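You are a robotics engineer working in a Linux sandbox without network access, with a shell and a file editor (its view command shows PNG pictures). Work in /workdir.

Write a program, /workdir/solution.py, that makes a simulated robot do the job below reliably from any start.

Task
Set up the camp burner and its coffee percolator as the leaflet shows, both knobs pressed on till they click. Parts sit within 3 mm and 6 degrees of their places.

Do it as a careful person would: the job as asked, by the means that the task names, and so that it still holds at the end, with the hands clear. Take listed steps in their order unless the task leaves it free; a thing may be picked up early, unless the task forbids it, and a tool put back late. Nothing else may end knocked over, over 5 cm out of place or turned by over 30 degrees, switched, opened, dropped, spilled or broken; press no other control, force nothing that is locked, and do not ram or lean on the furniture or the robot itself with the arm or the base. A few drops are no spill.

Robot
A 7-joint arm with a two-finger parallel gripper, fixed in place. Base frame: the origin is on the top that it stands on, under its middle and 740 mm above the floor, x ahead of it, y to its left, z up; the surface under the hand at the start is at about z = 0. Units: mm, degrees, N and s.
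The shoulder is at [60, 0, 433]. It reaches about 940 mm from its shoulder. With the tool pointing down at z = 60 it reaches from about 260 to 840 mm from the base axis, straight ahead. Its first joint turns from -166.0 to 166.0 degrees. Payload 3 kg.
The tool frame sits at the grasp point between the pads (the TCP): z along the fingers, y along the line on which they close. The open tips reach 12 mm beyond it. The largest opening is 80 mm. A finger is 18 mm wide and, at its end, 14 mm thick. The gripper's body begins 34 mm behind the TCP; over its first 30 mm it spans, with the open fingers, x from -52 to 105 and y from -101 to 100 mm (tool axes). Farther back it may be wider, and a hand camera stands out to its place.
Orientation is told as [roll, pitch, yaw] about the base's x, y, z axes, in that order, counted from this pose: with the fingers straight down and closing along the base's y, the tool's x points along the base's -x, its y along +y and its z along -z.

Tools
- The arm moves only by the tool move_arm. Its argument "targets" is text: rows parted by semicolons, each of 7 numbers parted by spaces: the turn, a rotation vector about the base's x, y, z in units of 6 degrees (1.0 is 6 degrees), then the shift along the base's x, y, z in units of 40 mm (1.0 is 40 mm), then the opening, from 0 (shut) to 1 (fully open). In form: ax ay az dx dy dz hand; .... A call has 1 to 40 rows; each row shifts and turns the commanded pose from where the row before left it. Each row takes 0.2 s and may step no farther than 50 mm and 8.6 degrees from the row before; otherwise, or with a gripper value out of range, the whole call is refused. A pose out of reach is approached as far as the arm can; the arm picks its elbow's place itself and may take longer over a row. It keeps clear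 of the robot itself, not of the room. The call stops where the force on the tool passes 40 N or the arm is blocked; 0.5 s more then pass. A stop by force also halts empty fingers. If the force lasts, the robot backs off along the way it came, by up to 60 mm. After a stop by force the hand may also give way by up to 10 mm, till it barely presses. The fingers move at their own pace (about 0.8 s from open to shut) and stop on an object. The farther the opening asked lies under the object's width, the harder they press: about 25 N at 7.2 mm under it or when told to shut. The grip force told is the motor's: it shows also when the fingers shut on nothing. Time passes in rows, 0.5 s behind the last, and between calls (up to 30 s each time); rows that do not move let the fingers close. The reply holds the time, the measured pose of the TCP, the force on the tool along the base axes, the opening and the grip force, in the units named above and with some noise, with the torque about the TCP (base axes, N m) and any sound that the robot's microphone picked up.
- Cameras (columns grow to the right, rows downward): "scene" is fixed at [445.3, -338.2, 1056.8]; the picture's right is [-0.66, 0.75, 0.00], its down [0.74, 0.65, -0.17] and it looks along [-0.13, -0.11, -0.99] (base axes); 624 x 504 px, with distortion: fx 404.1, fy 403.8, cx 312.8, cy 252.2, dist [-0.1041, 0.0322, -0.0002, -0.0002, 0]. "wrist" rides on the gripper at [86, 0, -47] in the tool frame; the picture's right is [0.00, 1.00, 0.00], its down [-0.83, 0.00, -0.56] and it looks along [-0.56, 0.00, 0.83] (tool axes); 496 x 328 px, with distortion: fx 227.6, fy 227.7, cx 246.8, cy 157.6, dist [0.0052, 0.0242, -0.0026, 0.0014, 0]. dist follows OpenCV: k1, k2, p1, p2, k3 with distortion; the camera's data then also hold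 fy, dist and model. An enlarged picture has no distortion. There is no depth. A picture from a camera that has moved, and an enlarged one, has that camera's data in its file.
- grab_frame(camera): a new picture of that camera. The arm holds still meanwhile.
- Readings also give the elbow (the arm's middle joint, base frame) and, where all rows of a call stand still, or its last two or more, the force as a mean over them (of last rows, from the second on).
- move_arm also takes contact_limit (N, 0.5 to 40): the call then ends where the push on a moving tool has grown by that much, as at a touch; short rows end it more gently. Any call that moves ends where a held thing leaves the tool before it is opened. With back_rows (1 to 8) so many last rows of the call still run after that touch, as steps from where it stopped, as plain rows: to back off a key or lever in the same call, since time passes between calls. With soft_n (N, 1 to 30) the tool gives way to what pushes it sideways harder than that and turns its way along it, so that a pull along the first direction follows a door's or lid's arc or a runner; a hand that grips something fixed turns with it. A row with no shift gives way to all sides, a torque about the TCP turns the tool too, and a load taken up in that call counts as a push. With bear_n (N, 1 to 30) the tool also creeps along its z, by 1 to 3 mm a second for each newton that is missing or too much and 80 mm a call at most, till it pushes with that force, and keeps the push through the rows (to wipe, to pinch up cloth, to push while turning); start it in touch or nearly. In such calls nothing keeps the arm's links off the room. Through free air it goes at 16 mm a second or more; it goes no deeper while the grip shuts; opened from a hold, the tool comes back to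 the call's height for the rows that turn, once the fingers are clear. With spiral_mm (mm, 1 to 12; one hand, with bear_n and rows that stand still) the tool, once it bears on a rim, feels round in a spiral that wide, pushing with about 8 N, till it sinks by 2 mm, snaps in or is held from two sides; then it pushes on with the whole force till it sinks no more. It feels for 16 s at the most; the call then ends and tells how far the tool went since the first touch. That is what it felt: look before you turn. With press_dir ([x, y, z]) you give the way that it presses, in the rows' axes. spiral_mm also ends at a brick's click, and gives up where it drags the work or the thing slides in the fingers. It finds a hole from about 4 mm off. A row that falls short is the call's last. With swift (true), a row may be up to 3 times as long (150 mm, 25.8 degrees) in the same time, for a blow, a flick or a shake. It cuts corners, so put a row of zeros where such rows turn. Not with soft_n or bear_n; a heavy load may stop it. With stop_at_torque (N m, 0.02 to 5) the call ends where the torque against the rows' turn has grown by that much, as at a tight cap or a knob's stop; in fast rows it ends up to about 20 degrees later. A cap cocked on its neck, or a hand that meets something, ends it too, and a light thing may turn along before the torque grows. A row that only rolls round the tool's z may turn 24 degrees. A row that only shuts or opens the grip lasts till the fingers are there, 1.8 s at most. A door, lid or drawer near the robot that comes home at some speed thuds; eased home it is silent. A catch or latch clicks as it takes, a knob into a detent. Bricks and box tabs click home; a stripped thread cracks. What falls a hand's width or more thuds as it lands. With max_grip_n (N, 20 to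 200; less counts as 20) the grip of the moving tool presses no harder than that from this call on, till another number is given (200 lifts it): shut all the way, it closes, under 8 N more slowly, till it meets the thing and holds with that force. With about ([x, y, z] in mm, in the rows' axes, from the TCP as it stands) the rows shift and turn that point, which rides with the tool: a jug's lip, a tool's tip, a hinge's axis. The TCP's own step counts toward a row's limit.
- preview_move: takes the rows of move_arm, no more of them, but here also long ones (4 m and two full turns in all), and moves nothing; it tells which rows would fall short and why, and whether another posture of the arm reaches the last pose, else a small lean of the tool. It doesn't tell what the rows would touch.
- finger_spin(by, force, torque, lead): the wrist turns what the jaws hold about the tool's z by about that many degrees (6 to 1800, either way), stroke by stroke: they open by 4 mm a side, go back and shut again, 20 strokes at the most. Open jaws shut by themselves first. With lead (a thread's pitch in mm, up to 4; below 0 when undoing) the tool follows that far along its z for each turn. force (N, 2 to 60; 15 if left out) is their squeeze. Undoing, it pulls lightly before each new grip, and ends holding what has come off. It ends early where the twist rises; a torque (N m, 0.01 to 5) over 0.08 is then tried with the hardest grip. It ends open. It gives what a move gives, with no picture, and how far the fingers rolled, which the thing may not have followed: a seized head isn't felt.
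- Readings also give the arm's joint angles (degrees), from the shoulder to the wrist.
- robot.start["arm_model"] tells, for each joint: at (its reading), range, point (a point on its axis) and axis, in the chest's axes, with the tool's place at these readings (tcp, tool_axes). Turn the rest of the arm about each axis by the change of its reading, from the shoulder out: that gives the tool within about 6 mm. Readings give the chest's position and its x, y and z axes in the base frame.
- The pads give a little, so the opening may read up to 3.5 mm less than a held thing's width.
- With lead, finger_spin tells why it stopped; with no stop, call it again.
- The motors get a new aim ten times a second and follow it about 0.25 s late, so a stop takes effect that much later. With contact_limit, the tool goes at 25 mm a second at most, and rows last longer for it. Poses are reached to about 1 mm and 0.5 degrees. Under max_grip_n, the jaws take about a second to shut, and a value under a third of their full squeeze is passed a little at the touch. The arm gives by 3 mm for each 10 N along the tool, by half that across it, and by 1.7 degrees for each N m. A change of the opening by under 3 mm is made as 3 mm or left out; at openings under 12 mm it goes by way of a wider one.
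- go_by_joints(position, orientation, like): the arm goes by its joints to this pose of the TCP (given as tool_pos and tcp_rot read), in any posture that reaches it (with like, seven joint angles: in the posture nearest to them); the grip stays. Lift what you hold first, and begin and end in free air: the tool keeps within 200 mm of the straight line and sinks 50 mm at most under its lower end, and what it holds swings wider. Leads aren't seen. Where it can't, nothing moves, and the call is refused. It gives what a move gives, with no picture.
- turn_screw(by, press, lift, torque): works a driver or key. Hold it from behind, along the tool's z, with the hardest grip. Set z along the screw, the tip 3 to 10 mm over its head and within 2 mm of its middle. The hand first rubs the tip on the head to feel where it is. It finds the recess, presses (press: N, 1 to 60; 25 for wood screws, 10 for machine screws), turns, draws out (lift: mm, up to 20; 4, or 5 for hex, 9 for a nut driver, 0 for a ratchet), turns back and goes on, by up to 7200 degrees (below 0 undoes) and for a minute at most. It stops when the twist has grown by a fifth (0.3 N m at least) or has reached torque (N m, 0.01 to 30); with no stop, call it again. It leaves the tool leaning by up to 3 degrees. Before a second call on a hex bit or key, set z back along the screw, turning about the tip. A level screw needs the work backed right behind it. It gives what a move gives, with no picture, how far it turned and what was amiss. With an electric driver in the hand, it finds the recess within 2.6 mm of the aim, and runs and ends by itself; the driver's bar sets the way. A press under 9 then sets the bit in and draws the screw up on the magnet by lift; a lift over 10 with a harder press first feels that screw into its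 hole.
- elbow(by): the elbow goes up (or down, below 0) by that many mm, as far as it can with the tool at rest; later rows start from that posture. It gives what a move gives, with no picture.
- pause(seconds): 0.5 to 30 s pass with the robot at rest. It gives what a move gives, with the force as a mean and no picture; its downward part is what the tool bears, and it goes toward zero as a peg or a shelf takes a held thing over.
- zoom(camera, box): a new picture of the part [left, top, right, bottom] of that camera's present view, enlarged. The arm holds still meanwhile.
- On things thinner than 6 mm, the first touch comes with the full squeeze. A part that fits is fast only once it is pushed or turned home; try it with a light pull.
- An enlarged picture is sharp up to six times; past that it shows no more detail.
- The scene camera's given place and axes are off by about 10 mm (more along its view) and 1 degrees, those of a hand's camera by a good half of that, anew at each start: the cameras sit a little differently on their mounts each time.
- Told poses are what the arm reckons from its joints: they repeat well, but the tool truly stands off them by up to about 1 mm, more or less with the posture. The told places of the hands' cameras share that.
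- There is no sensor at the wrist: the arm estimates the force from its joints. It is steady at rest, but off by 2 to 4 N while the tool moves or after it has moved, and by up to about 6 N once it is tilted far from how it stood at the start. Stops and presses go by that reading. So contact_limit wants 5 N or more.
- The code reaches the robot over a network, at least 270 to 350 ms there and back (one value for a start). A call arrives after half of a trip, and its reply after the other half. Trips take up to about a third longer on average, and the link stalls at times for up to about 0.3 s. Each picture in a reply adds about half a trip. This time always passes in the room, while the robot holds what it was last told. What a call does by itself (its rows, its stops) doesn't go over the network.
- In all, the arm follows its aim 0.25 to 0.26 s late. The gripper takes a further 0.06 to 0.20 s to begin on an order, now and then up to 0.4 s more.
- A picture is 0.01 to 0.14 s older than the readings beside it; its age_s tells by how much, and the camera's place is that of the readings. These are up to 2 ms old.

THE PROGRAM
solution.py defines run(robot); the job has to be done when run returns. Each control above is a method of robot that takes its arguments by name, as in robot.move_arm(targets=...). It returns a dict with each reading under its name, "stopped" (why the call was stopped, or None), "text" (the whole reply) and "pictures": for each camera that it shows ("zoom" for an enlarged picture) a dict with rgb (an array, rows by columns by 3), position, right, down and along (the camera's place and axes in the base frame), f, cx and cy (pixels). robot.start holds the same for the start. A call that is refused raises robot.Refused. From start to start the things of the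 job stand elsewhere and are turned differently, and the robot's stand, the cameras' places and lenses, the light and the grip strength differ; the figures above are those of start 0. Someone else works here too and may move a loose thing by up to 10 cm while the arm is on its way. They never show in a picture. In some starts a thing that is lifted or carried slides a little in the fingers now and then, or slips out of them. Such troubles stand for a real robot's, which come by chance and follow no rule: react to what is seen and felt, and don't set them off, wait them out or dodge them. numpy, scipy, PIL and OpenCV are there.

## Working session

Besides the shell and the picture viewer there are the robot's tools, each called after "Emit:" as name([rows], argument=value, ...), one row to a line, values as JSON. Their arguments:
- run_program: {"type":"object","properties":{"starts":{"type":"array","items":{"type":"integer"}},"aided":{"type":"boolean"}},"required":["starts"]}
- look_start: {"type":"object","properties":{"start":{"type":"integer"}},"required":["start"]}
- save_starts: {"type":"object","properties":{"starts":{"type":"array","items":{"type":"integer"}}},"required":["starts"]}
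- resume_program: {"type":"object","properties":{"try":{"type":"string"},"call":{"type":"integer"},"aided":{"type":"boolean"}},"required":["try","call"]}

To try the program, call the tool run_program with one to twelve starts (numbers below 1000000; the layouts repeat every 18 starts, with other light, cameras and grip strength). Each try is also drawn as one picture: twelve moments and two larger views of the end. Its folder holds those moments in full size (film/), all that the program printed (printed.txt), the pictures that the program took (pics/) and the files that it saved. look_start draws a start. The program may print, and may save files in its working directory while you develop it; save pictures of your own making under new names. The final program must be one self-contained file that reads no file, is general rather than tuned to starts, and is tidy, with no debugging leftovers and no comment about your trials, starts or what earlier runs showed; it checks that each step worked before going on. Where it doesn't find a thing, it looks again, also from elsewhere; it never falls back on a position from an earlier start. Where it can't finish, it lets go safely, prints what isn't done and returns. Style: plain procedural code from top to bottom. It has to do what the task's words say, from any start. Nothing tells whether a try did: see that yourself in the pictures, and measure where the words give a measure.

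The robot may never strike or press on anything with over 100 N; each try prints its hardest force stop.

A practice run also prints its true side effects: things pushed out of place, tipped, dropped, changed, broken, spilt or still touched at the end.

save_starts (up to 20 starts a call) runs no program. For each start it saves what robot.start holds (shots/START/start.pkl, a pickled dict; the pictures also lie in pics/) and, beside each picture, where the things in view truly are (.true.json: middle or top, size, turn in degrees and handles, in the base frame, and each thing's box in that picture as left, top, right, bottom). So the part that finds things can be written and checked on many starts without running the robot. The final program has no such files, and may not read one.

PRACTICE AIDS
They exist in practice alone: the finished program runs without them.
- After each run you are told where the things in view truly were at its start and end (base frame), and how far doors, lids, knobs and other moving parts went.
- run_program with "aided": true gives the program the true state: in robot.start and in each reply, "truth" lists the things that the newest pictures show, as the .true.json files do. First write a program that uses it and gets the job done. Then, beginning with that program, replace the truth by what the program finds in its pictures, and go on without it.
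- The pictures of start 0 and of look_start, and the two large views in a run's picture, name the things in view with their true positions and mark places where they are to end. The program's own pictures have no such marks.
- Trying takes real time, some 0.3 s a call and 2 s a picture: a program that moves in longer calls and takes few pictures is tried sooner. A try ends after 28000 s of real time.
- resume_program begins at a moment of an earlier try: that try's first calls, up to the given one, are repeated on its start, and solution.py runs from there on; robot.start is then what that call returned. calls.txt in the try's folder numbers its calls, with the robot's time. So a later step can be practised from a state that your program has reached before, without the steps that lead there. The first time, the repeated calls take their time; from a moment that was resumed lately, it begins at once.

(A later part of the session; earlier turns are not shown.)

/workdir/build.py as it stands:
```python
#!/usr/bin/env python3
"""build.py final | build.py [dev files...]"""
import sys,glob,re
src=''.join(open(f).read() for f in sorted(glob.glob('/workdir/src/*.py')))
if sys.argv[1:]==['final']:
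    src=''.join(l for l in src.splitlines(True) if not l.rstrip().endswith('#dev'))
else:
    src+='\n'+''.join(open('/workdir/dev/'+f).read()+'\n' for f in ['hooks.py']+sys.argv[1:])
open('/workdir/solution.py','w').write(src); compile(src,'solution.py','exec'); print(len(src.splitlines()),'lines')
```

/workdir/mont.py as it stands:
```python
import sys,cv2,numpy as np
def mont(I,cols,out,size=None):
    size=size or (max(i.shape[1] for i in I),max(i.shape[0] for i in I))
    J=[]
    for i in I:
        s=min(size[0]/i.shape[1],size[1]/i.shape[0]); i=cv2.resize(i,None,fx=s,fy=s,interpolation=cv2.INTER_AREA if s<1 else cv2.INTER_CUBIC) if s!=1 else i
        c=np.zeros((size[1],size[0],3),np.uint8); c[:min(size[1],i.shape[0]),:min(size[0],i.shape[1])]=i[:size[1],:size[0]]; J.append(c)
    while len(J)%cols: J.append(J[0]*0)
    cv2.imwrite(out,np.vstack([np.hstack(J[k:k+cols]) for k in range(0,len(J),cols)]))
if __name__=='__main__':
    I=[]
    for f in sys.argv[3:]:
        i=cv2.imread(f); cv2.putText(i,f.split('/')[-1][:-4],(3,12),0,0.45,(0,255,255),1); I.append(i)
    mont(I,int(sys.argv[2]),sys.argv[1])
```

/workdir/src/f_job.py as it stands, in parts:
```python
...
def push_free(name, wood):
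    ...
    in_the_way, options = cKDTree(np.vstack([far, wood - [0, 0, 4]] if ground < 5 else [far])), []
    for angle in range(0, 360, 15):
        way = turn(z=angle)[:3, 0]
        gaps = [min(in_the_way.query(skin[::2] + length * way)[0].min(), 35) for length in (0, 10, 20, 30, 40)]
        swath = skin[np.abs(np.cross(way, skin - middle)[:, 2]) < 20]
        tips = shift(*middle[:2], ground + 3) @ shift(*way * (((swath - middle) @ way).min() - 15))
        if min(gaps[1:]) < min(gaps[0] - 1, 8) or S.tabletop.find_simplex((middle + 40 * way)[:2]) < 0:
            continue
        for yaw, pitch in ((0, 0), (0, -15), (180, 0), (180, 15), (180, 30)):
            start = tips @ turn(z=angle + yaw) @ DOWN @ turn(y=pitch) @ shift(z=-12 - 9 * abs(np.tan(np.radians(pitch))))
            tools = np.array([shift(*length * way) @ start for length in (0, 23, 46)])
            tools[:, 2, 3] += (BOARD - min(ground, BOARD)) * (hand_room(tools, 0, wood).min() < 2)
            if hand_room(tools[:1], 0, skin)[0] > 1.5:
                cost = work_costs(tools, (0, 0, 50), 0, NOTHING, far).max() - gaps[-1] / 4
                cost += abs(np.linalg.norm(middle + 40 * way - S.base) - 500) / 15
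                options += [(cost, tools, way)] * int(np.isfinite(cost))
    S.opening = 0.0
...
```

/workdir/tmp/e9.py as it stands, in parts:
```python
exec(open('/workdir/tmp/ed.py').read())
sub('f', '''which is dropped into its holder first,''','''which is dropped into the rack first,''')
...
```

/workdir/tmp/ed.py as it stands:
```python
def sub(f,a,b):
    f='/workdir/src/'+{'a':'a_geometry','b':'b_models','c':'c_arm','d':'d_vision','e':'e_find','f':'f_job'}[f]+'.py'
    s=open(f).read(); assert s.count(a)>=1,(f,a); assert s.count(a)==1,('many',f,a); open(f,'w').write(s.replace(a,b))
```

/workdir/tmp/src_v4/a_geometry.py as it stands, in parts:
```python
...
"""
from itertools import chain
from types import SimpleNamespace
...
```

```bash
cd /workdir && cat src/e_find.py; cat tmp/w8.py; cat resume.py; cat dev/hooks.py
```

```text
# ---------------------------------------------------------------- looking round

def choose(tools, costs):
    """The given tool poses that the arm can take in free air, the cheapest first."""
    joints, miss = solve(tools)
    tools, joints, costs = tools[miss < 0.5], joints[miss < 0.5], costs[miss < 0.5]
    if not len(tools):
        return tools
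    room = free_room(tools, joints)
    costs = costs + strain(joints) + 0.15 * np.linalg.norm(joints - S.joints, axis=1) + 10 / np.maximum(room, 1)
    return tools[[index for index in np.argsort(costs) if room[index] > 12]]


def look_at(target, span, toward=(0, 0, -1), side=None):
    """Points the hand camera at a place from so far, along a direction and with its picture's right to a side."""
    tools = np.array([turn(z=yaw) @ DOWN @ turn(y=pitch) for yaw in range(0, 360, 15) for pitch in (34, 22, 10, -2, -12)])
    cameras = tools @ S.mount
    tools[:, :3, 3] = target - span * cameras[:, :3, 2] - cameras[:, :3, 3]
    costs = 4 * np.linalg.norm(cameras[:, :3, 2] - unit(np.array(toward, float)), axis=1)
    if side is not None:
        costs += 2 * np.linalg.norm(cameras[:, :3, 0] - side, axis=1)
    return any(travel(tool) for tool in choose(tools, costs)[:3])


def calibrate(views):
    """Finds how the hand camera sits on its mount, and the burner's pose, from views of the burner."""
    slack = np.diag(np.square([0.3, 0.3, 0.3, 0.1, 0.1, 0.1]))
    for reach in (24, 4.5, 0):
        burner, sightings = S.things['burner'], []
        for view in views:
            steps = np.arange(-reach, reach + 1, 1.5)
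            offsets = lattice(steps, steps, steps[::3]) @ camera(view)[:3, :3].T
            start = shift(*offsets[sweep(view, 'burner', burner, offsets, 1.5).argmax()]) @ burner
            starts = [start @ turn(z=yaw) for yaw in (np.arange(-6, 6.1, 1.5) if reach else [0])]
            pose, quality, information = match([view], 'burner', starts, 1, [9, 9, 9, 0.7, 0.7, 4])
            if quality > 0.5:
                weight = np.linalg.inv(np.linalg.inv(information + 1e-6 * np.eye(6)) + slack)
                sightings.append((camera(view), pose, np.linalg.cholesky(weight).T))
        if len(sightings) < 3:
            return False

        def misfit(x):
            stands, mount = moved(burner, x[:6]), moved(np.eye(4), x[6:])
            errors = [weight @ difference(eye @ np.linalg.inv(eye @ mount) @ stands, pose)
                      for eye, pose, weight in sightings]
            return np.concatenate(errors + [stands[2, [0, 1, 3]] / [0.003, 0.003, 1], x[6:] / [15, 15, 15, 1, 1, 1]])

        x = least_squares(misfit, np.zeros(12), loss='soft_l1').x
        S.things['burner'] = upright(moved(burner, x[:6]))
        S.mount_error = S.mount_error @ moved(np.eye(4), x[6:])
    note('mount', difference(np.eye(4), S.mount_error).round(2), 'misfit', np.abs(misfit(x)).max().round(1))  #dev
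    return np.median(np.abs(misfit(x))) < 1.5


def colour_cast(view, burner):
    """How the camera and the light tint the grey mat round the burner."""
    mat = apply(burner, np.vstack([circle(radius, 0, 4) for radius in (80, 85)]))
    mat = mat[in_sight(view, 'burner', burner, mat)]
    colours = np.stack([sample(view, view.rgb[..., channel], mat) + 1.0 for channel in range(3)], 1)
    return np.median(colours / colours.mean(1, keepdims=True), 0)


def start_up(robot):
    S.robot, S.held, S.grip, S.clicked, S.built = robot, None, None, False, ['burner']
    S.aim, S.opening, S.tight = shift(z=-1e4), 80.0, False
    S.sought, S.fallen, S.refuted = list(FINDING_ORDER), {}, []
    read_arm(robot.start)
    take_readings(robot.start)
    S.mount = np.linalg.inv(S.tool) @ told_camera(robot.start['pictures']['wrist'])
    S.mount_error, S.cast = np.eye(4), np.ones(3)


def find_burner(around):
    """Looks for the burner near a place; returns an enlarged view of it and its pose, or None."""
    for offset in [np.zeros(3), *circle(130, 0, 200)[::2]]:
        if look_at(around + offset, 460):
            for score, pose in likely_poses(snapshot(), 'burner')[:2]:
                view = close_up(skin_of('burner', pose), 25)
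                pose, quality, _ = match([view], 'burner', [pose @ turn(z=yaw) for yaw in (0, -4, 4)], 6, [9, 9, 9, 1, 1, 4])
                note('burner %.2f %.2f' % (score, likeness(view, 'burner', pose, quality)))  #dev
                if likeness(view, 'burner', pose, quality) > 0.55:
                    return view, upright(pose)
    return None


def get_bearings():
    """Finds the burner and the leaflet, and gauges the hand camera on the way; False if that fails."""
    scene = told_camera(S.robot.start['pictures']['scene'])
    S.middle = scene[:3, 3] - scene[:3, 2] * scene[2, 3] / scene[2, 2]
    glide(shift(z=max(0, 390 - S.tool[2, 3])) @ S.tool, 20)
    found = find_burner(S.middle)
    if found is None:
        return False
    views, burner, overviews = [found[0]], found[1], []
    S.things['burner'], S.middle, S.cast = burner, burner[:3, 3] * [1, 1, 0], colour_cast(*found)
    note('cast', S.cast.round(2))  #dev
    for side in (1, -1):
        if look_at(S.middle, 460, side=side * burner[:3, 1]):
            overviews.append(snapshot())
            views.append(close_up(skin_of('burner', burner), 25))
            break
    for angle in range(0, 720, 100):
        side = (burner @ turn(z=angle))[:3, 1]
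        if look_at(apply(burner, (0, 0, 48)), 235, side=side):
            views.append(close_up(skin_of('burner', burner), 25))
        if len(views) >= 5 and calibrate(views):
            break
    else:
        return False
    S.middle = S.things['burner'][:3, 3] * [1, 1, 0]
    for side in (1, -1, 1):
        score, pose = leaflet_pose(overviews or [snapshot()])
        note('leaflet %.2f' % score)  #dev
        if score > 0.125:
            break
        if look_at(S.middle, 520, side=side * burner[:3, 1]):
            overviews.append(snapshot())
    askew = (heading(S.things['burner']) - heading(pose) + 90) % 180 - 90
    S.things['leaflet'], S.table = pose, shift(*S.middle) @ turn(z=heading(pose) + np.clip(askew / 2, -10, 10))
    return score > 0.08


FINDING_ORDER = ('pot', 'lid', 'full rack', 'gas knob', 'lid knob', 'burner head', 'basket', 'spreader plate',
                 'pump stem', 'burner cap')
# Places to look from, along the row of things and toward the leaflet.
STATIONS = [(230, 0, 0), (-230, 0, 0), (0, 0, 0), (310, -70, 0), (-310, -70, 0), (160, -110, 0), (-160, -110, 0),
            (290, 70, 0), (-290, 70, 0)]


def remember(name, pose):
    if name == 'full rack':
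        S.things.update({support: pose @ holder for support, holder in HOLDERS.items()})
    S.things[name.replace('full ', '')] = pose
    S.sought.remove(name)
    S.fallen.pop(name, None)


def lose(name, middle):
    """Forgets a part's pose, and notes the place near which it may now lie any way up."""
    note('LOSE', name, middle.round())  #dev
    S.things.pop(name, None)
    S.sought.append(name)
    S.fallen[name] = middle
    S.refuted = []


def is_ring(name, middle):
    """Whether what seems to be the lid knob is where the rack's wooden ring stands."""
    return (name == 'lid knob' and 'rack' in S.things
            and np.linalg.norm(middle - middle_of('rack', S.things['rack'] @ RING)) < 10)


def recognise(view, name, pose, least):
    """Adds a thing to the known ones if an enlarged view shows it near a pose."""
    pose, score = measure_loose(view, name, pose)
    note('  seen', name, '%.2f' % score, error(name, pose))  #dev
    if score > least:
        remember(name, pose)


def locate(name, middle, around=0):
    """Looks at a place from three sides, and adds a fallen part to the known things if it lies there or so far off."""
    if name not in S.sought or is_ring(name, middle) or any(np.linalg.norm(middle - other) < 12 for other in S.refuted):
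        return
    size, box = SIZES[kind(name)], np.vstack([np.eye(3), -np.eye(3)])
    views = [close_up(middle + (size + 18 + around) * box, 0) for angle in (0, 120, 240)
             if look_at(middle, 230 + 1.3 * size, turn(z=angle)[:3, :3] @ (1, 0, -1.8))]
    for place in middle + np.vstack([np.zeros(3), circle(around, 0, 99)[:8 * around]]) if len(views) > 1 else []:
        pose, score = measure_any_way(views, name, place)
        note('located', name, '%.2f' % score, place.round(), error(name, pose))  #dev
        if score > 0.45 and not is_ring(name, middle_of(name, pose)):
            remember(name, pose)
            return
    if len(S.sought) == 1:
        S.refuted.append(middle)


def scan(view, least=0.55, hopeful=0.33):
    """Looks more closely at the places of a wide view where a sought thing may be."""
    sightings = []
    for name in list(S.sought):
        for score, pose in likely_poses(view, name)[:3]:
            if score > hopeful and name in S.sought:
                note(' zoom for', name, '%.2f' % score)  #dev
                near = close_up(skin_of(name, pose), 75 if name == 'full rack' else 30)
                if name in S.fallen:
                    middle = middle_of(name, pose)
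                    sightings += [(name, middle)] * int(measure_any_way([near], name, middle)[1] > least - 0.15)
                else:
                    for _, pose in [(score, pose)] if name == 'full rack' else likely_poses(near, name)[:1]:
                        recognise(near, name, pose, least)
    for name, middle in sightings:
        locate(name, middle)


def search():
    """Looks where parts have fallen, then from place to place, until every part is known.

    In the last round, a part that is still missing may lie any way up.
    """
    for name, middle in list(S.fallen.items()):
        if name in S.sought and look_at(middle * [1, 1, 0], 380):
            scan(snapshot())
        locate(name, middle, 28)
    for least, hopeful, span in ((0.57, 0.42, 420), (0.5, 0.3, 350), (0.5, 0.3, 480)):
        for place in apply(S.table, STATIONS):
            if S.sought and look_at(place * [1, 1, 0], span):
                scan(snapshot(), least, hopeful)
        if span == 350:
            S.fallen = {name: S.fallen.get(name, S.middle) for name in S.sought if name != 'full rack'}


def look_again(name, least=0.45):
    """Measures a loose part anew in an enlarged view, or forgets it if it has gone from its place."""
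    known = S.things[name]
    pose, score = measure_loose(close_up(skin_of(name, known), 15), name, known)
    note('look', name, '%.2f' % score, error(name, pose))  #dev
    if score > least * (0.6 if name in HOLDERS or astray(known) else 1):
        S.things[name] = pose
    else:
        lose(name, middle_of(name, known))
    return name in S.things


def review(view):
    """Checks that the loose parts in a wide view are still in their places."""
    for name in SEATS:
        if name in S.things and name not in S.built and share_in_sight(view, name, S.things[name]) > 0.9:
            pose, quality, _ = fit([view], name, S.things[name], [2, 2, 1, 1, 1, 1], 3)
            if likeness(view, name, pose, quality) < 0.3:
                look_again(name, 0.35)


def inspect(name):
    """Looks down on a part and its neighbours, and searches for what has gone; returns the view, or None."""
    for _ in range(3):
        if name not in S.things:
            search()
        if name not in S.things or not any(look_at(S.things[name][:3, 3], span) for span in (330, 400)):
            return None
        view, known = snapshot(), set(S.things)
        review(view)
        if name in S.things:
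            look_again(name)
        gone = known - set(S.things)
        scan(view)
        if not gone:
            break
        search()
    return view if name in S.things else None
exec(open('/workdir/tmp/m1.py').read())
V=load('041_start86',only=range(95,104)); state_of('041_start86',330)
print([ (v.number,v.wide) for v in V]); view=[v for v in V if v.wide][-1]
name='pump stem'; print(S.things[name].round(2), apply(np.linalg.inv(S.things['leaflet']),apply(S.things[name],[(0,0,0),(0,0,120)])).round())
wood=wood_near(view,name); why(name,[seat_of(name)],wood)
print('spots',len(free_spots(view,name,np.zeros((0,4,4)))))
S.logfile=sys.stdout; travel=lambda g: False
S.tight=True; push_free(name,wood)
cv2.imwrite('/workdir/tmp/m.png',drawn(view,[(name,S.things[name])],2))
#!/usr/bin/env python3
"""resume.py RUN CALL 'code' : builds solution.py that restores the state saved before call CALL+1 and runs code"""
import sys,pickle,zlib,base64,os
run,call,code=sys.argv[1],int(sys.argv[2]),sys.argv[3]
L=pickle.load(open(f'/workdir/runs/{run}/log.pkl','rb'))
blob=base64.b64encode(zlib.compress(L['states'][call])).decode()
open('/workdir/dev/resumed.py','w').write('@guarded\ndef run(robot):\n    restore(robot,%r)\n'%blob+''.join('    '+l+'\n' for l in code.splitlines())+'    finish()\n')
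os.system('/workdir/build.py resumed.py')

import pickle,time as _time,base64,zlib
np.set_printoptions(suppress=True,linewidth=200)
S.held=None; S.built=[]; S.count=0; S.calls=0; S.truth={}; S.now=0; S.records=[]; S.states={}; S.logfile=None; S.t0=_time.time()
NAMES={'camp burner':'burner','pot support':'support','coffee pot':'pot','coffee basket':'basket','pot lid':'lid','percolator leaflet':'leaflet'}
def note(*a):
    if S.logfile: print('%6.1f %4.0f c%d p%d'%(S.now,_time.time()-S.t0,S.calls,S.count),*a,file=S.logfile,flush=True)
def true_pose(t):
    n=NAMES.get(t['name'],t['name']); h=t['size'][2]
    T=shift(*t['centre'])@turn(z=t['yaw'])@shift(z=-h/2)
    return T@{'burner':shift(y=18),'pot':shift(x=-10.6),'support':shift(x=7.5),'leaflet':shift(y=-96)}.get(n,np.eye(4))
def learn(truth):
    S.fresh=truth or []
    for t in truth or []:
        n=NAMES.get(t['name'],t['name'])
        if n=='support':
            old=[k for k in S.truth if kind(k)==n and np.linalg.norm(np.subtract(S.truth[k]['centre'],t['centre']))<15]
            n=old[0] if old else 'support %d'%(1+sum(kind(k)==n for k in S.truth))
        if t.get('size'):
            if n in S.truth and kind(n)!=kind(S.held or '') and kind(n) not in map(kind,S.built[-1:]) and np.linalg.norm(np.subtract(S.truth[n]['centre'],t['centre']))>5: note('  TRUTH MOVED',n,S.truth[n]['centre'],'->',t['centre'],'tilt',t['tilt'])
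            S.truth[n]=t
def error(name,pose):
    if name=='full rack': name='support'
    T=[t for t in getattr(S,'fresh',[]) if NAMES.get(t['name'],t['name'])==kind(name)] or [t for k,t in S.truth.items() if kind(k)==kind(name)]
    if not T: return 'at %s tilt %.0f'%(pose[:3,3].round(),tilt(pose))
    c=apply(pose,({'pot':10.6,'support':-7.5,'burner':0}.get(kind(name),0),-18 if name=='burner' else 0,T[0]['size'][2]/2)); t=min(T,key=lambda t:np.linalg.norm(c-t['centre']))
    return 'err %s tilt %.0f/%d%s%s'%((c-t['centre']).round(1),tilt(pose),t['tilt'],' yaw %.0f'%((heading(pose)-t['yaw']+180)%360-180) if kind(name) in KEYED else '',' WRONG' if np.linalg.norm(c-t['centre'])>8 else '')
SKIP=('robot','records','states','logfile','t0')
def state(): return pickle.dumps({k:v for k,v in vars(S).items() if k not in SKIP})
class Spy:
    def __init__(s,robot):
        s.r=robot; s.start=robot.start; s.Refused=robot.Refused; learn(robot.start.get('truth')); S.logfile=open('log.txt','w')
    def __getattr__(s,name):
        def call(**k):
            S.states[S.calls]=state()
            r=getattr(s.r,name)(**k); S.now=r.get('time',S.now); S.calls+=1
            if r.get('pictures'):
                S.count+=1; learn(r.get('truth'))
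                S.records.append(dict(number=S.count,camera=k.get('camera'),truth=r.get('truth'),width=S.width,held=S.held,grip=S.grip,things=dict(S.things),built=list(S.built),mount=S.mount,mount_error=S.mount_error,tool=S.tool))
            if 'tool_pos' in r:
                text=r['text'].split(']]')[-1].replace('\n',' ').strip()
                text=text.replace('the force on the tool changed by as much as was asked; the commanded pose now lies on the','touch').replace('stopped in row','row')
                text=__import__('re').sub(r'stops so far: \d+, the hardest at \d+ N ?','',text).strip()
                if text and not r.get('pictures'): note('  <',name,r['tool_pos'],r['ft_force'],r['gripper_width'],text[:text.find('touch')+5] if 'touch' in text else text[:300])
            return r
        return call
def save(): pickle.dump(dict(records=S.records,states=S.states,truth=S.truth,things=S.things,mount_error=S.mount_error),open('log.pkl','wb'))
def finish():
    S.robot.grab_frame(camera='scene'); note('END')
def restore(robot,blob):
    vars(S).update(pickle.loads(zlib.decompress(base64.b64decode(blob)))); S.robot=Spy(robot); S.robot.start=dict(robot.start,pictures={'wrist':dict(rgb=np.zeros((328,496,3)),f=227.6,cx=246.8,cy=157.6)})
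    for k,v in dict(sought=[],fallen={},refuted=[],tight=False,cast=np.ones(3)).items(): vars(S).setdefault(k,v)
    if 'table' not in vars(S): S.table=shift(*S.middle)@turn(z=heading(S.things['leaflet']))
    if 'tool_pos' in robot.start: take_readings(robot.start)
def guarded(f):
    def g(robot):
        try: f(robot)
        except BaseException:
            import traceback; note(traceback.format_exc()); raise
        finally: save()
    return g
run=guarded(run)
```

```bash
cd /workdir && cat tmp/m1.py; cat dev/off.py; ./build.py; time python3 tmp/w8.py
```

```text
exec(open('/workdir/dev/off.py').read())
def state_of(run,call):
    L=pickle.load(open('/workdir/runs/'+run+'/log.pkl','rb')); vars(S).update(pickle.loads(L['states'][call]))
def why(name,places,wood):
    pose=S.things[name]; fine=apply(pose, surface(SHAPES[kind(name)], 2.5))
    for style in SIDE_STYLES if fallen(name) else STYLES:
        t0,axis=(side_holds if fallen(name) else top_holds)(name,*style); tools,spans=raised_clear(name,t0,axis,fine,wood)
        c=work_costs(tools,35*way_off(name,tools),gap_for(name),skin_of(name,pose),obstacles([name]),wood if fallen(name) else None); i=np.argmin(c+100*(spans<=2))
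        t=tools[i:i+1]; j,m=solve(t)
        b=best_placing(name,np.linalg.inv(np.linalg.inv(pose)@tools[i]),places)
        print(style,'raise %.1f span %.1f cost %.1f'%(distance(t0[i],t[0]),spans[i],c[i]),'miss %.0f floor %.0f arm %.0f'%(m[0],floor_room(t,wood)[0],arm_room(j)[0]),{k:round(float(hand_room(t,gap_for(name),skin_of(k,S.things[k]))[0]),1) for k in S.things if hand_room(t,gap_for(name),skin_of(k,S.things[k]))[0]<8},'place %.1f lean %.0f low %.0f'%(b[0],tilt(b[1]),skin_of(name,b[1])[:,2].min()))
import os; os.environ['OMP_NUM_THREADS']=os.environ['OPENBLAS_NUM_THREADS']='1'
import glob,json,pickle,sys
sys.path.insert(0,'/workdir')
from mont import mont
exec(''.join(open(f).read() for f in sorted(glob.glob('/workdir/src/*.py')))+open('/workdir/dev/hooks.py').read())
cv2.setNumThreads(1)
def boot(s):
    st=pickle.load(open(f'/workdir/shots/{s%18}/start.pkl','rb')); start_up(SimpleNamespace(start=st))
def load(run,only=None):
    run=run if '/' in run else '/workdir/runs/'+run
    boot(int(run.split('start')[-1])); L=pickle.load(open(run+'/log.pkl','rb')); S.truth=L['truth']; S.mount_error=L['mount_error']; S.final=L['things']
    files=[f for f in sorted(glob.glob(run+'/pics/*.png'),key=lambda f:int(os.path.basename(f).split('_')[0])) if not os.path.basename(f).startswith('000')]; V=[]
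    for f,r in zip(files,L['records']):
        if only is not None and r["number"] not in only: continue
        p=json.load(open(f[:-3]+'json')); p['rgb']=cv2.imread(f)[:,:,::-1]; S.mount=r['mount']; S.width=r['width']; S.held=r['held']; S.grip=r['grip']; S.count=r['number']
        v=make_view(p); v.on_hand=r['camera']=='wrist'; v.rec=r; v.wide=not f.endswith('zoom.png'); V.append(v)
    S.held=None; return V
def drawn(v,items,sc=1,text=''):
    im=cv2.resize(np.ascontiguousarray(v.rgb[:,:,::-1]),None,fx=sc,fy=sc,interpolation=cv2.INTER_CUBIC)
    for n,T in items:
        X,_=visible_edges(v,n,T,5/sc)
        for a in project(v,apply(T,X))[0]: cv2.circle(im,tuple(np.round((a*sc+(sc-1)/2)*16).astype(int)),14,(0,255,0),-1,cv2.LINE_AA,4)
    cv2.putText(im,text,(3,16),0,0.55,(255,0,255),2); return im
SURVEYS=sorted(glob.glob('/workdir/runs/01[23]_start*'),key=lambda r:int(r.split('start')[-1]))
1988 lines
[(95, False), (96, False), (97, False), (98, False), (99, False), (100, True), (101, False), (102, True), (103, False)]
[[ -0.23   0.16   0.96 528.04]
 [  0.97   0.05   0.22   3.12]
 [ -0.02   0.99  -0.17  25.31]
 [  0.     0.     0.     1.  ]] [[ 17. -43.  25.]
 [134. -22.   5.]]
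(-23, 0) raise 4.5 span 19.5 cost inf miss 0 floor 22 arm -4 {'leaflet': 0.0, 'pump stem': 1.4} place inf lean 0 low 82
(-23, 180) raise 1.5 span 18.5 cost inf miss 0 floor 19 arm 11 {'leaflet': 0.0, 'pump stem': 4.0} place inf lean 0 low 82
(-12, 0) raise 0.5 span 19.5 cost inf miss 0 floor 36 arm 5 {'leaflet': 0.0, 'pump stem': 4.0} place inf lean 0 low 82
(-12, 180) raise 0.5 span 18.0 cost inf miss 0 floor 40 arm 15 {'leaflet': 0.0, 'pump stem': 4.0} place inf lean 0 low 82
(0, 0) raise 0.0 span 18.0 cost inf miss 0 floor 41 arm 13 {'leaflet': 0.0, 'pump stem': 4.0} place inf lean 0 low 82
(0, 180) raise 0.0 span 18.0 cost inf miss 0 floor 41 arm 13 {'leaflet': 0.0, 'pump stem': 4.0} place inf lean 0 low 82
(15, 0) raise 0.5 span 18.0 cost inf miss 0 floor 42 arm 15 {'leaflet': 0.0, 'pump stem': 4.0} place inf lean 0 low 82
(15, 180) raise 0.5 span 19.5 cost inf miss 0 floor 34 arm 2 {'leaflet': 0.0, 'pump stem': 4.0} place inf lean 0 low 82
(30, 0) raise 2.0 span 19.0 cost inf miss 0 floor 29 arm 7 {'leaflet': 0.0, 'pump stem': 4.0} place inf lean 0 low 82
(30, 180) raise 99.0 span 0.0 cost 5.9 miss 0 floor 124 arm 36 {} place inf lean 0 low 82
(40, 0) raise 2.5 span 21.0 cost inf miss 0 floor 17 arm -3 {'leaflet': 0.0, 'pump stem': 4.0} place inf lean 0 low 82
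(40, 180) raise 99.0 span 0.0 cost inf miss 65 floor 114 arm 26 {} place inf lean 0 low 82
(48, 0) raise 2.5 span 22.0 cost inf miss 0 floor 7 arm -15 {'leaflet': 0.0, 'pump stem': 4.0} place inf lean 0 low 82
(48, 180) raise 99.0 span 0.0 cost inf miss 140 floor 104 arm 19 {'leaflet': 6.3} place inf lean 0 low 82
spots 12
real	0m3.289s
user	0m3.155s
sys	0m0.101s
```

```bash
cd /workdir && cat src/b_models.py; ./lg 041_start86 | tail -60
```

```text
# ---------------------------------------------------------------- the shapes of the things

def stencil(polygon):
    """A polygon as a mask of quarter millimetres, shrunk by one of them."""
    low = polygon.min(0) - 1
    mask = np.zeros(np.ceil((polygon.max(0) + 1 - low) * 4).astype(int)[::-1], np.uint8)
    cv2.fillPoly(mask, [np.round((polygon - low) * 64).astype(np.int32)], 1, shift=4)
    return low, cv2.erode(mask, np.ones((3, 3), np.uint8)) > 0


def covers(solid, across, up):
    low, mask = solid['stencil']
    column = np.clip((across - low[0]) * 4 + 0.5, 0, mask.shape[1] - 1).astype(np.int32)
    row = np.clip((up - low[1]) * 4 + 0.5, 0, mask.shape[0] - 1).astype(np.int32)
    return mask[row, column]


def turned(profile, rims=(), walls=(), frame=np.eye(4)):
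    """A round solid from (radius, height) pairs; rims numbers its sharp corners, walls the faces that outline it."""
    profile = np.array(profile, float)
    filled = np.where([True, False] & (profile == 0), -1, profile)
    return dict(form='turned', corners=profile, rims=rims, walls=walls, frame=frame, stencil=stencil(filled))


def slab(polygon, half, frame=np.eye(4), drawn=True):
    """A flat solid from (x, z) corners that reaches half its thickness to either side."""
    polygon = np.array(polygon, float)
    front, back = np.insert(polygon, 1, half, 1), np.insert(polygon, 1, -half, 1)
    segments = loop(front) + loop(back) + list(zip(front, back)) if drawn else []
    return dict(form='slab', corners=polygon, half=half, segments=segments, frame=frame, stencil=stencil(polygon))


def block(x0, x1, half, z0, z1, frame=np.eye(4)):
    return slab([(x0, z0), (x1, z0), (x1, z1), (x0, z1)], half, frame, drawn=False)


def tube(path, radius):
    """Round rods from one (x, z) corner to the next."""
    return [turned([(0, 0), (radius, 0), (radius, np.hypot(*run)), (0, np.hypot(*run))], (), (1,),
                   shift(x, 0, z) @ turn(y=np.degrees(np.arctan2(*run))))
            for (x, z), run in zip(path, np.diff(path, axis=0))]


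def creases(corners, frame=np.eye(4)):
    return dict(form='lines', segments=loop(np.array(corners, float)), frame=frame)


def rectangle(half_x, half_y, height, frame=np.eye(4)):
    return creases(np.array([(-1, -1, 1), (1, -1, 1), (1, 1, 1), (-1, 1, 1)]) * [half_x, half_y, height], frame)


def placed(solids, frames):
    return [dict(solid, frame=frame @ solid['frame']) for frame in frames for solid in solids]


SLOTS = [turn(z=angle) @ shift(x=51) for angle in (90, 210, 330)]
VALVE = shift(y=-90)
SHEET = turn(x=60) @ shift(y=150)
HOLDERS = {'support 1': shift(y=50), 'support 2': shift(), 'support 3': shift(y=-50)}
RING = shift(-85, -40)
SHAPES = {
    'burner': [
        turned([(0, 0), (72, 0), (72, 18), (66, 32), (0, 32)]),
        turned([(14, 32), (14, 48), (10.75, 48), (9.45, 46.5), (9.45, 32)], (1, 2, 3)),
        turned([(0, 24), (7, 24), (7, 26), (2.5, 26), (2.5, 36), (0, 36)], (2,), (3,), VALVE),
        block(-16, 16, 19, 0, 24, shift(y=-89)),
        *[block(-12, 12, 6.5, 32, 48, slot) for slot in SLOTS],
        *[rectangle(*half, 48, slot) for slot in SLOTS for half in ((12, 6.5), (9.85, 3.85))]],
    'gas knob': [turned([(0, 9), (3.6, 9), (3.6, 0), (14, 0), (14, 14), (12, 16), (0, 16)], (2, 3, 4, 5), (3,))],
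    'burner head': [turned([(0, 0), (7.6, 0), (9, 1.4), (9, 13), (24, 16), (24, 26), (18.4, 26), (16.9, 24.3),
                            (16.9, 19), (0, 19)], (1, 4, 5, 6, 7, 8), (2, 4))],
    'burner cap': [turned([(0, 0), (15, 0), (16, 1), (16, 6), (25, 6), (25, 13.7), (22, 16), (0, 16)], (1, 4), (4, 5))],
    'support': [slab([(-8, 0), (8, 0), (8, 54), (3, 54), (-1.5, 44), (-23, 44), (-23, 39), (-8, 30)], 2)],
    'pot': [
        turned([(0, 0), (47.6, 0), (43, 120), (41.2, 120), (40, 118.5), (44.6, 4), (31, 4), (31, 10), (28.2, 10),
                (25.7, 7), (25.7, 4), (0, 4)], (1, 2, 4), (1,)),
        *tube([(43, 104), (70, 104), (78, 95.5), (78, 51.5), (46, 35)], 4.5),
        slab([(-43, 116), (-60, 117), (-45, 92)], 4, drawn=False),
        creases([(-41, 11, 117), (-62.3, 0, 119), (-41, -11, 117)])],
    'pump stem': [turned([(0, 0), (25, 0), (25, 3), (3.5, 13.5), (3.5, 62), (8, 62), (8, 65), (3.5, 65), (3.5, 119),
                          (2.5, 120), (0, 120)], (1, 2, 6, 9), (3, 7))],
    'stem foot': [turned([(0, 0), (25, 0), (25, 3), (0, 15)], (1, 2))],
    'basket': [turned([(3.9, 0), (35, 0), (35, 38), (32.4, 38), (32.4, 2), (7, 2), (7, 36), (5.2, 36), (3.9, 34.7)],
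                      (1, 2, 3, 6, 7), (1, 5))],
    'spreader plate': [turned([(3.9, 0), (35, 0), (35, 2.5), (8.5, 2.5), (8.5, 12), (5.4, 12), (3.9, 10.5)],
                              (1, 2, 3, 4, 5), (3,))],
    'lid': [turned([(9.8, 6), (12.7, 6), (35.6, 6), (35.6, 0), (38, 0), (39, 1), (39, 6), (45, 6), (45, 8.5), (12.9, 10),
                    (12.9, 20.5), (12, 22), (9.8, 22)], (0, 1, 3, 7, 8, 11, 12), (9,))],
    'lid knob': [turned([(0, 12), (13.2, 12), (13.2, 0), (17.6, 0), (17.6, 13), (16, 20), (12, 24), (5, 26), (0, 26)],
                        (2, 3, 4), (3, 4))],
    'holder': [block(-13.2, 13.2, 7.2, 0, 15), rectangle(13.2, 7.2, 15)],
    'stand': [block(-260, 90, 203, 75, 100, shift(y=72))],
    'robot': [turned([(0, 100), (95, 100), (95, 480), (0, 480)]), block(-160, 0, 95, 100, 150)],
    'leaflet': [
        slab([(-150, 0), (150, 0), (0, -130)], 210, SHEET @ turn(z=90), drawn=False),
        rectangle(210, 150, 0, SHEET)],
}
SHAPES['rack'] = [turned([(9.6, 0), (17, 0), (17, 15), (9.6, 15)], (2, 3), (1,), RING),
                  *placed(SHAPES['holder'], HOLDERS.values())]
SHAPES['knobbed lid'] = SHAPES['lid'] + placed(SHAPES['lid knob'], [shift(z=10)])
SHAPES['full rack'] = SHAPES['rack'] + placed(SHAPES['support'], HOLDERS.values())


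def surface(solids, spacing):
    """Points spread over the faces of solids."""
    points = []
    for solid in solids:
        if solid['form'] == 'lines':
            continue
        rim = np.vstack([solid['corners']] + [spaced(a, b, spacing) for a, b in loop(solid['corners'])])
        if solid['form'] == 'turned':
            own = np.vstack([circle(radius, height, spacing) for radius, height in rim])
        else:
            half, low, high = solid['half'], rim.min(0), rim.max(0)
            faces = lattice(np.arange(low[0], high[0], spacing), [-half, half], np.arange(low[1], high[1], spacing))
            own = np.vstack([faces[covers(solid, faces[:, 0], faces[:, 2])]]
                            + [np.insert(rim, 1, y, 1) for y in np.linspace(-half, half, int(2 * half / spacing) + 2)])
        points.append(apply(solid['frame'], own))
    return np.vstack(points)


def outline(solids, eye, spacing):
    """Points and directions of the edges that solids may show to an eye."""
    points, directions = [], []
    for solid in solids:
        segments, pieces = list(solid.get('segments', [])), []
        if solid['form'] == 'turned':
            x, y, z = own_eye = apply(np.linalg.inv(solid['frame']), eye)
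            for index in {wall + end for wall in solid['walls'] for end in (0, 1)} - set(solid['rims']):
                ring = circle(*solid['corners'][index], spacing)
                sight = own_eye - ring
                outward = (sight * unit(ring * [1, 1, 0])).sum(1)
                below, above = (rise * outward - run * sight[:, 2] > 0
                                for run, rise in np.diff(solid['corners'][index - 1:index + 2], axis=0))
                pieces.append((ring[below != above], unit(np.cross([0, 0, 1], ring[below != above]))))
            for index in solid['rims']:
                ring = circle(*solid['corners'][index], spacing)
                pieces.append((ring, unit(np.cross([0, 0, 1], ring))))
            for index in solid['walls']:
                (r0, z0), (r1, z1) = solid['corners'][index:index + 2]
                cosine = (r0 + (r1 - r0) * (z - z0) / (z1 - z0)) / max(np.hypot(x, y), 1e-9)
                for angle in np.arctan2(y, x) + np.array([1, -1]) * np.arccos(cosine) if abs(cosine) < 1 else []:
                    c, s = np.cos(angle), np.sin(angle)
                    segments.append(np.array([[r0 * c, r0 * s, z0], [r1 * c, r1 * s, z1]]))
        for start, end in segments:
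            line = spaced(start, end, spacing)
            pieces.append((line, np.tile(unit(end - start), (len(line), 1))))
        for own, along in pieces:
            points.append(apply(solid['frame'], own))
            directions.append(along @ solid['frame'][:3, :3].T)
    return np.vstack(points), np.vstack(directions)


RAY = np.concatenate([np.arange(0.3, 6, 0.45), np.arange(6, 40, 1.0), np.arange(40, 260, 2.0),
                      np.arange(260, 500, 10.0)]).astype(np.float32)


def hidden(solids, pose, points, eye):
    """Which points the solids, standing at a pose, hide from an eye."""
    rays, lengths = unit(eye - points), np.linalg.norm(eye - points, axis=1, keepdims=True)
    result = np.zeros(len(points), bool)
    for solid in solids:
        if solid['form'] == 'lines':
            continue
        inverse = np.linalg.inv(pose @ solid['frame'])
        starts, ways = apply(inverse, points), rays @ inverse[:3, :3].T
        ahead = np.maximum(-(starts * ways).sum(1, keepdims=True), 0)
        size = np.hypot(np.linalg.norm(solid['corners'], axis=1).max(), solid.get('half', 0))
        near = np.flatnonzero((np.linalg.norm(starts + ahead * ways, axis=1) < size) & ~result)
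        skipped = np.maximum(ahead - size, 0)
        starts, before_eye = starts + skipped * ways, RAY < (lengths - skipped)[near]
        x, y, z = [starts[near, i, None].astype(np.float32) + ways[near, i, None].astype(np.float32) * RAY
                   for i in range(3)]
        if solid['form'] == 'turned':
            result[near] = (covers(solid, np.hypot(x, y), z) & before_eye).any(1)
        else:
            result[near] = (covers(solid, x, z) & (np.abs(y) < solid['half'] - 0.2) & before_eye).any(1)
    return result


def kind(name):
    return name.rstrip(' 0123456789')


LARGE = ('stand', 'robot', 'leaflet')
SKINS = {name: surface(solids, 12 if name in LARGE else 6) for name, solids in SHAPES.items()}
SKINS['full rack'] = SKINS['full rack'][SKINS['full rack'][:, 2] > 17]
CENTRES = {name: (skin.min(0) + skin.max(0)) / 2 * [name == 'support', 0, 1] for name, skin in SKINS.items()}
SIZES = {name: np.linalg.norm(skin - CENTRES[name], axis=1).max() for name, skin in SKINS.items()}
RADII = {name: np.hypot(*skin[skin[:, 2] < skin[:, 2].min() + 25, :2].T).max() for name, skin in SKINS.items()}


def skin_of(name, pose):
    return apply(pose, SKINS[kind(name)])


def middle_of(name, pose):
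    return apply(pose, CENTRES[kind(name)])


def astray(pose):
    """Whether a thing doesn't simply stand on the table or a board."""
    return tilt(pose) > 26 or pose[2, 3] > 14


def solids_of(name, pose):
    """A thing's solids; a support that stands on the board has its holder round it."""
    return SHAPES[kind(name)] + (SHAPES['holder'] if kind(name) == 'support' and not astray(pose) else [])
9 c5 p2 cast [.98 1.02 .99]
102 c38 p21 blocker pump stem
131 c51 p24 put down pump stem [503. -23. 0] .8336034085022637 lean 0 low 0
244 c110 p37 in hand burner head q .25 .90 [-.1 0 -.5 .1 -.5 0] [0 -.1 4.4 -.2 -.2 0] at [460. -197. 78.] tilt 0
416 c206 p61 in hand support 3 q .48 .68 [0 -.1 0 -.2 0 .1] [-1.1 0 .6 -.1 -1.4 .3] at [506. -218. 77.] tilt 0
505 c252 p72 < move_arm [503.8, -23.4, 185.1] [2.7, .5, .3] .0 row 3: the held thing left the tool
505 c252 p72 put down pump stem [503. -22. 0] .8333468158961796 lean 0 low -0
505 c252 p72 LOST pump stem
505 c252 p72 LOSE pump stem [503. -23. 68.]
553 c266 p78 located pump stem .64 [503. -23. 68.] at [502. -22. 1.] tilt 0
592 c280 p81 < move_arm [502.3, -22.4, 255.5] [1.2, -.1, -1.0] .0 heard: thud row 7: the held thing left the tool
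592 c280 p81 put down pump stem [502. -22. 0] .8333464047583952 lean 0 low -0
592 c280 p81 LOST pump stem
592 c280 p81 LOSE pump stem [503. -22. 68.]
640 c293 p86 located pump stem .20 [503. -22. 68.] at [518. 2. 31.] tilt 37
712 c307 p92 located pump stem .00 [644. 45. 22.] at [598. 62. -22.] tilt 67
783 c322 p99 located pump stem .63 [583. 13. 21.] at [528. 3. 25.] tilt 99
```

```bash
cd /workdir && cp -r src tmp/src_v5 && python3 - <<'E'
exec(open('/workdir/tmp/ed.py').read())
sub('f',"((0, 0), (0, -15), (180, 0), (180, 15), (180, 30))","product((0, 180), (-22, -12, 0, 15, 30))")
sub('a',"from itertools import chain","from itertools import chain, product")
E
time python3 tmp/w8.py | tail -5
```

```text
(40, 0) raise 2.5 span 21.0 cost inf miss 0 floor 17 arm -3 {'leaflet': 0.0, 'pump stem': 4.0} place inf lean 0 low 82
(40, 180) raise 99.0 span 0.0 cost inf miss 65 floor 114 arm 26 {} place inf lean 0 low 82
(48, 0) raise 2.5 span 22.0 cost inf miss 0 floor 7 arm -15 {'leaflet': 0.0, 'pump stem': 4.0} place inf lean 0 low 82
(48, 180) raise 99.0 span 0.0 cost inf miss 140 floor 104 arm 19 {'leaflet': 6.3} place inf lean 0 low 82
spots 12
real	0m3.518s
user	0m3.413s
sys	0m0.092s
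```

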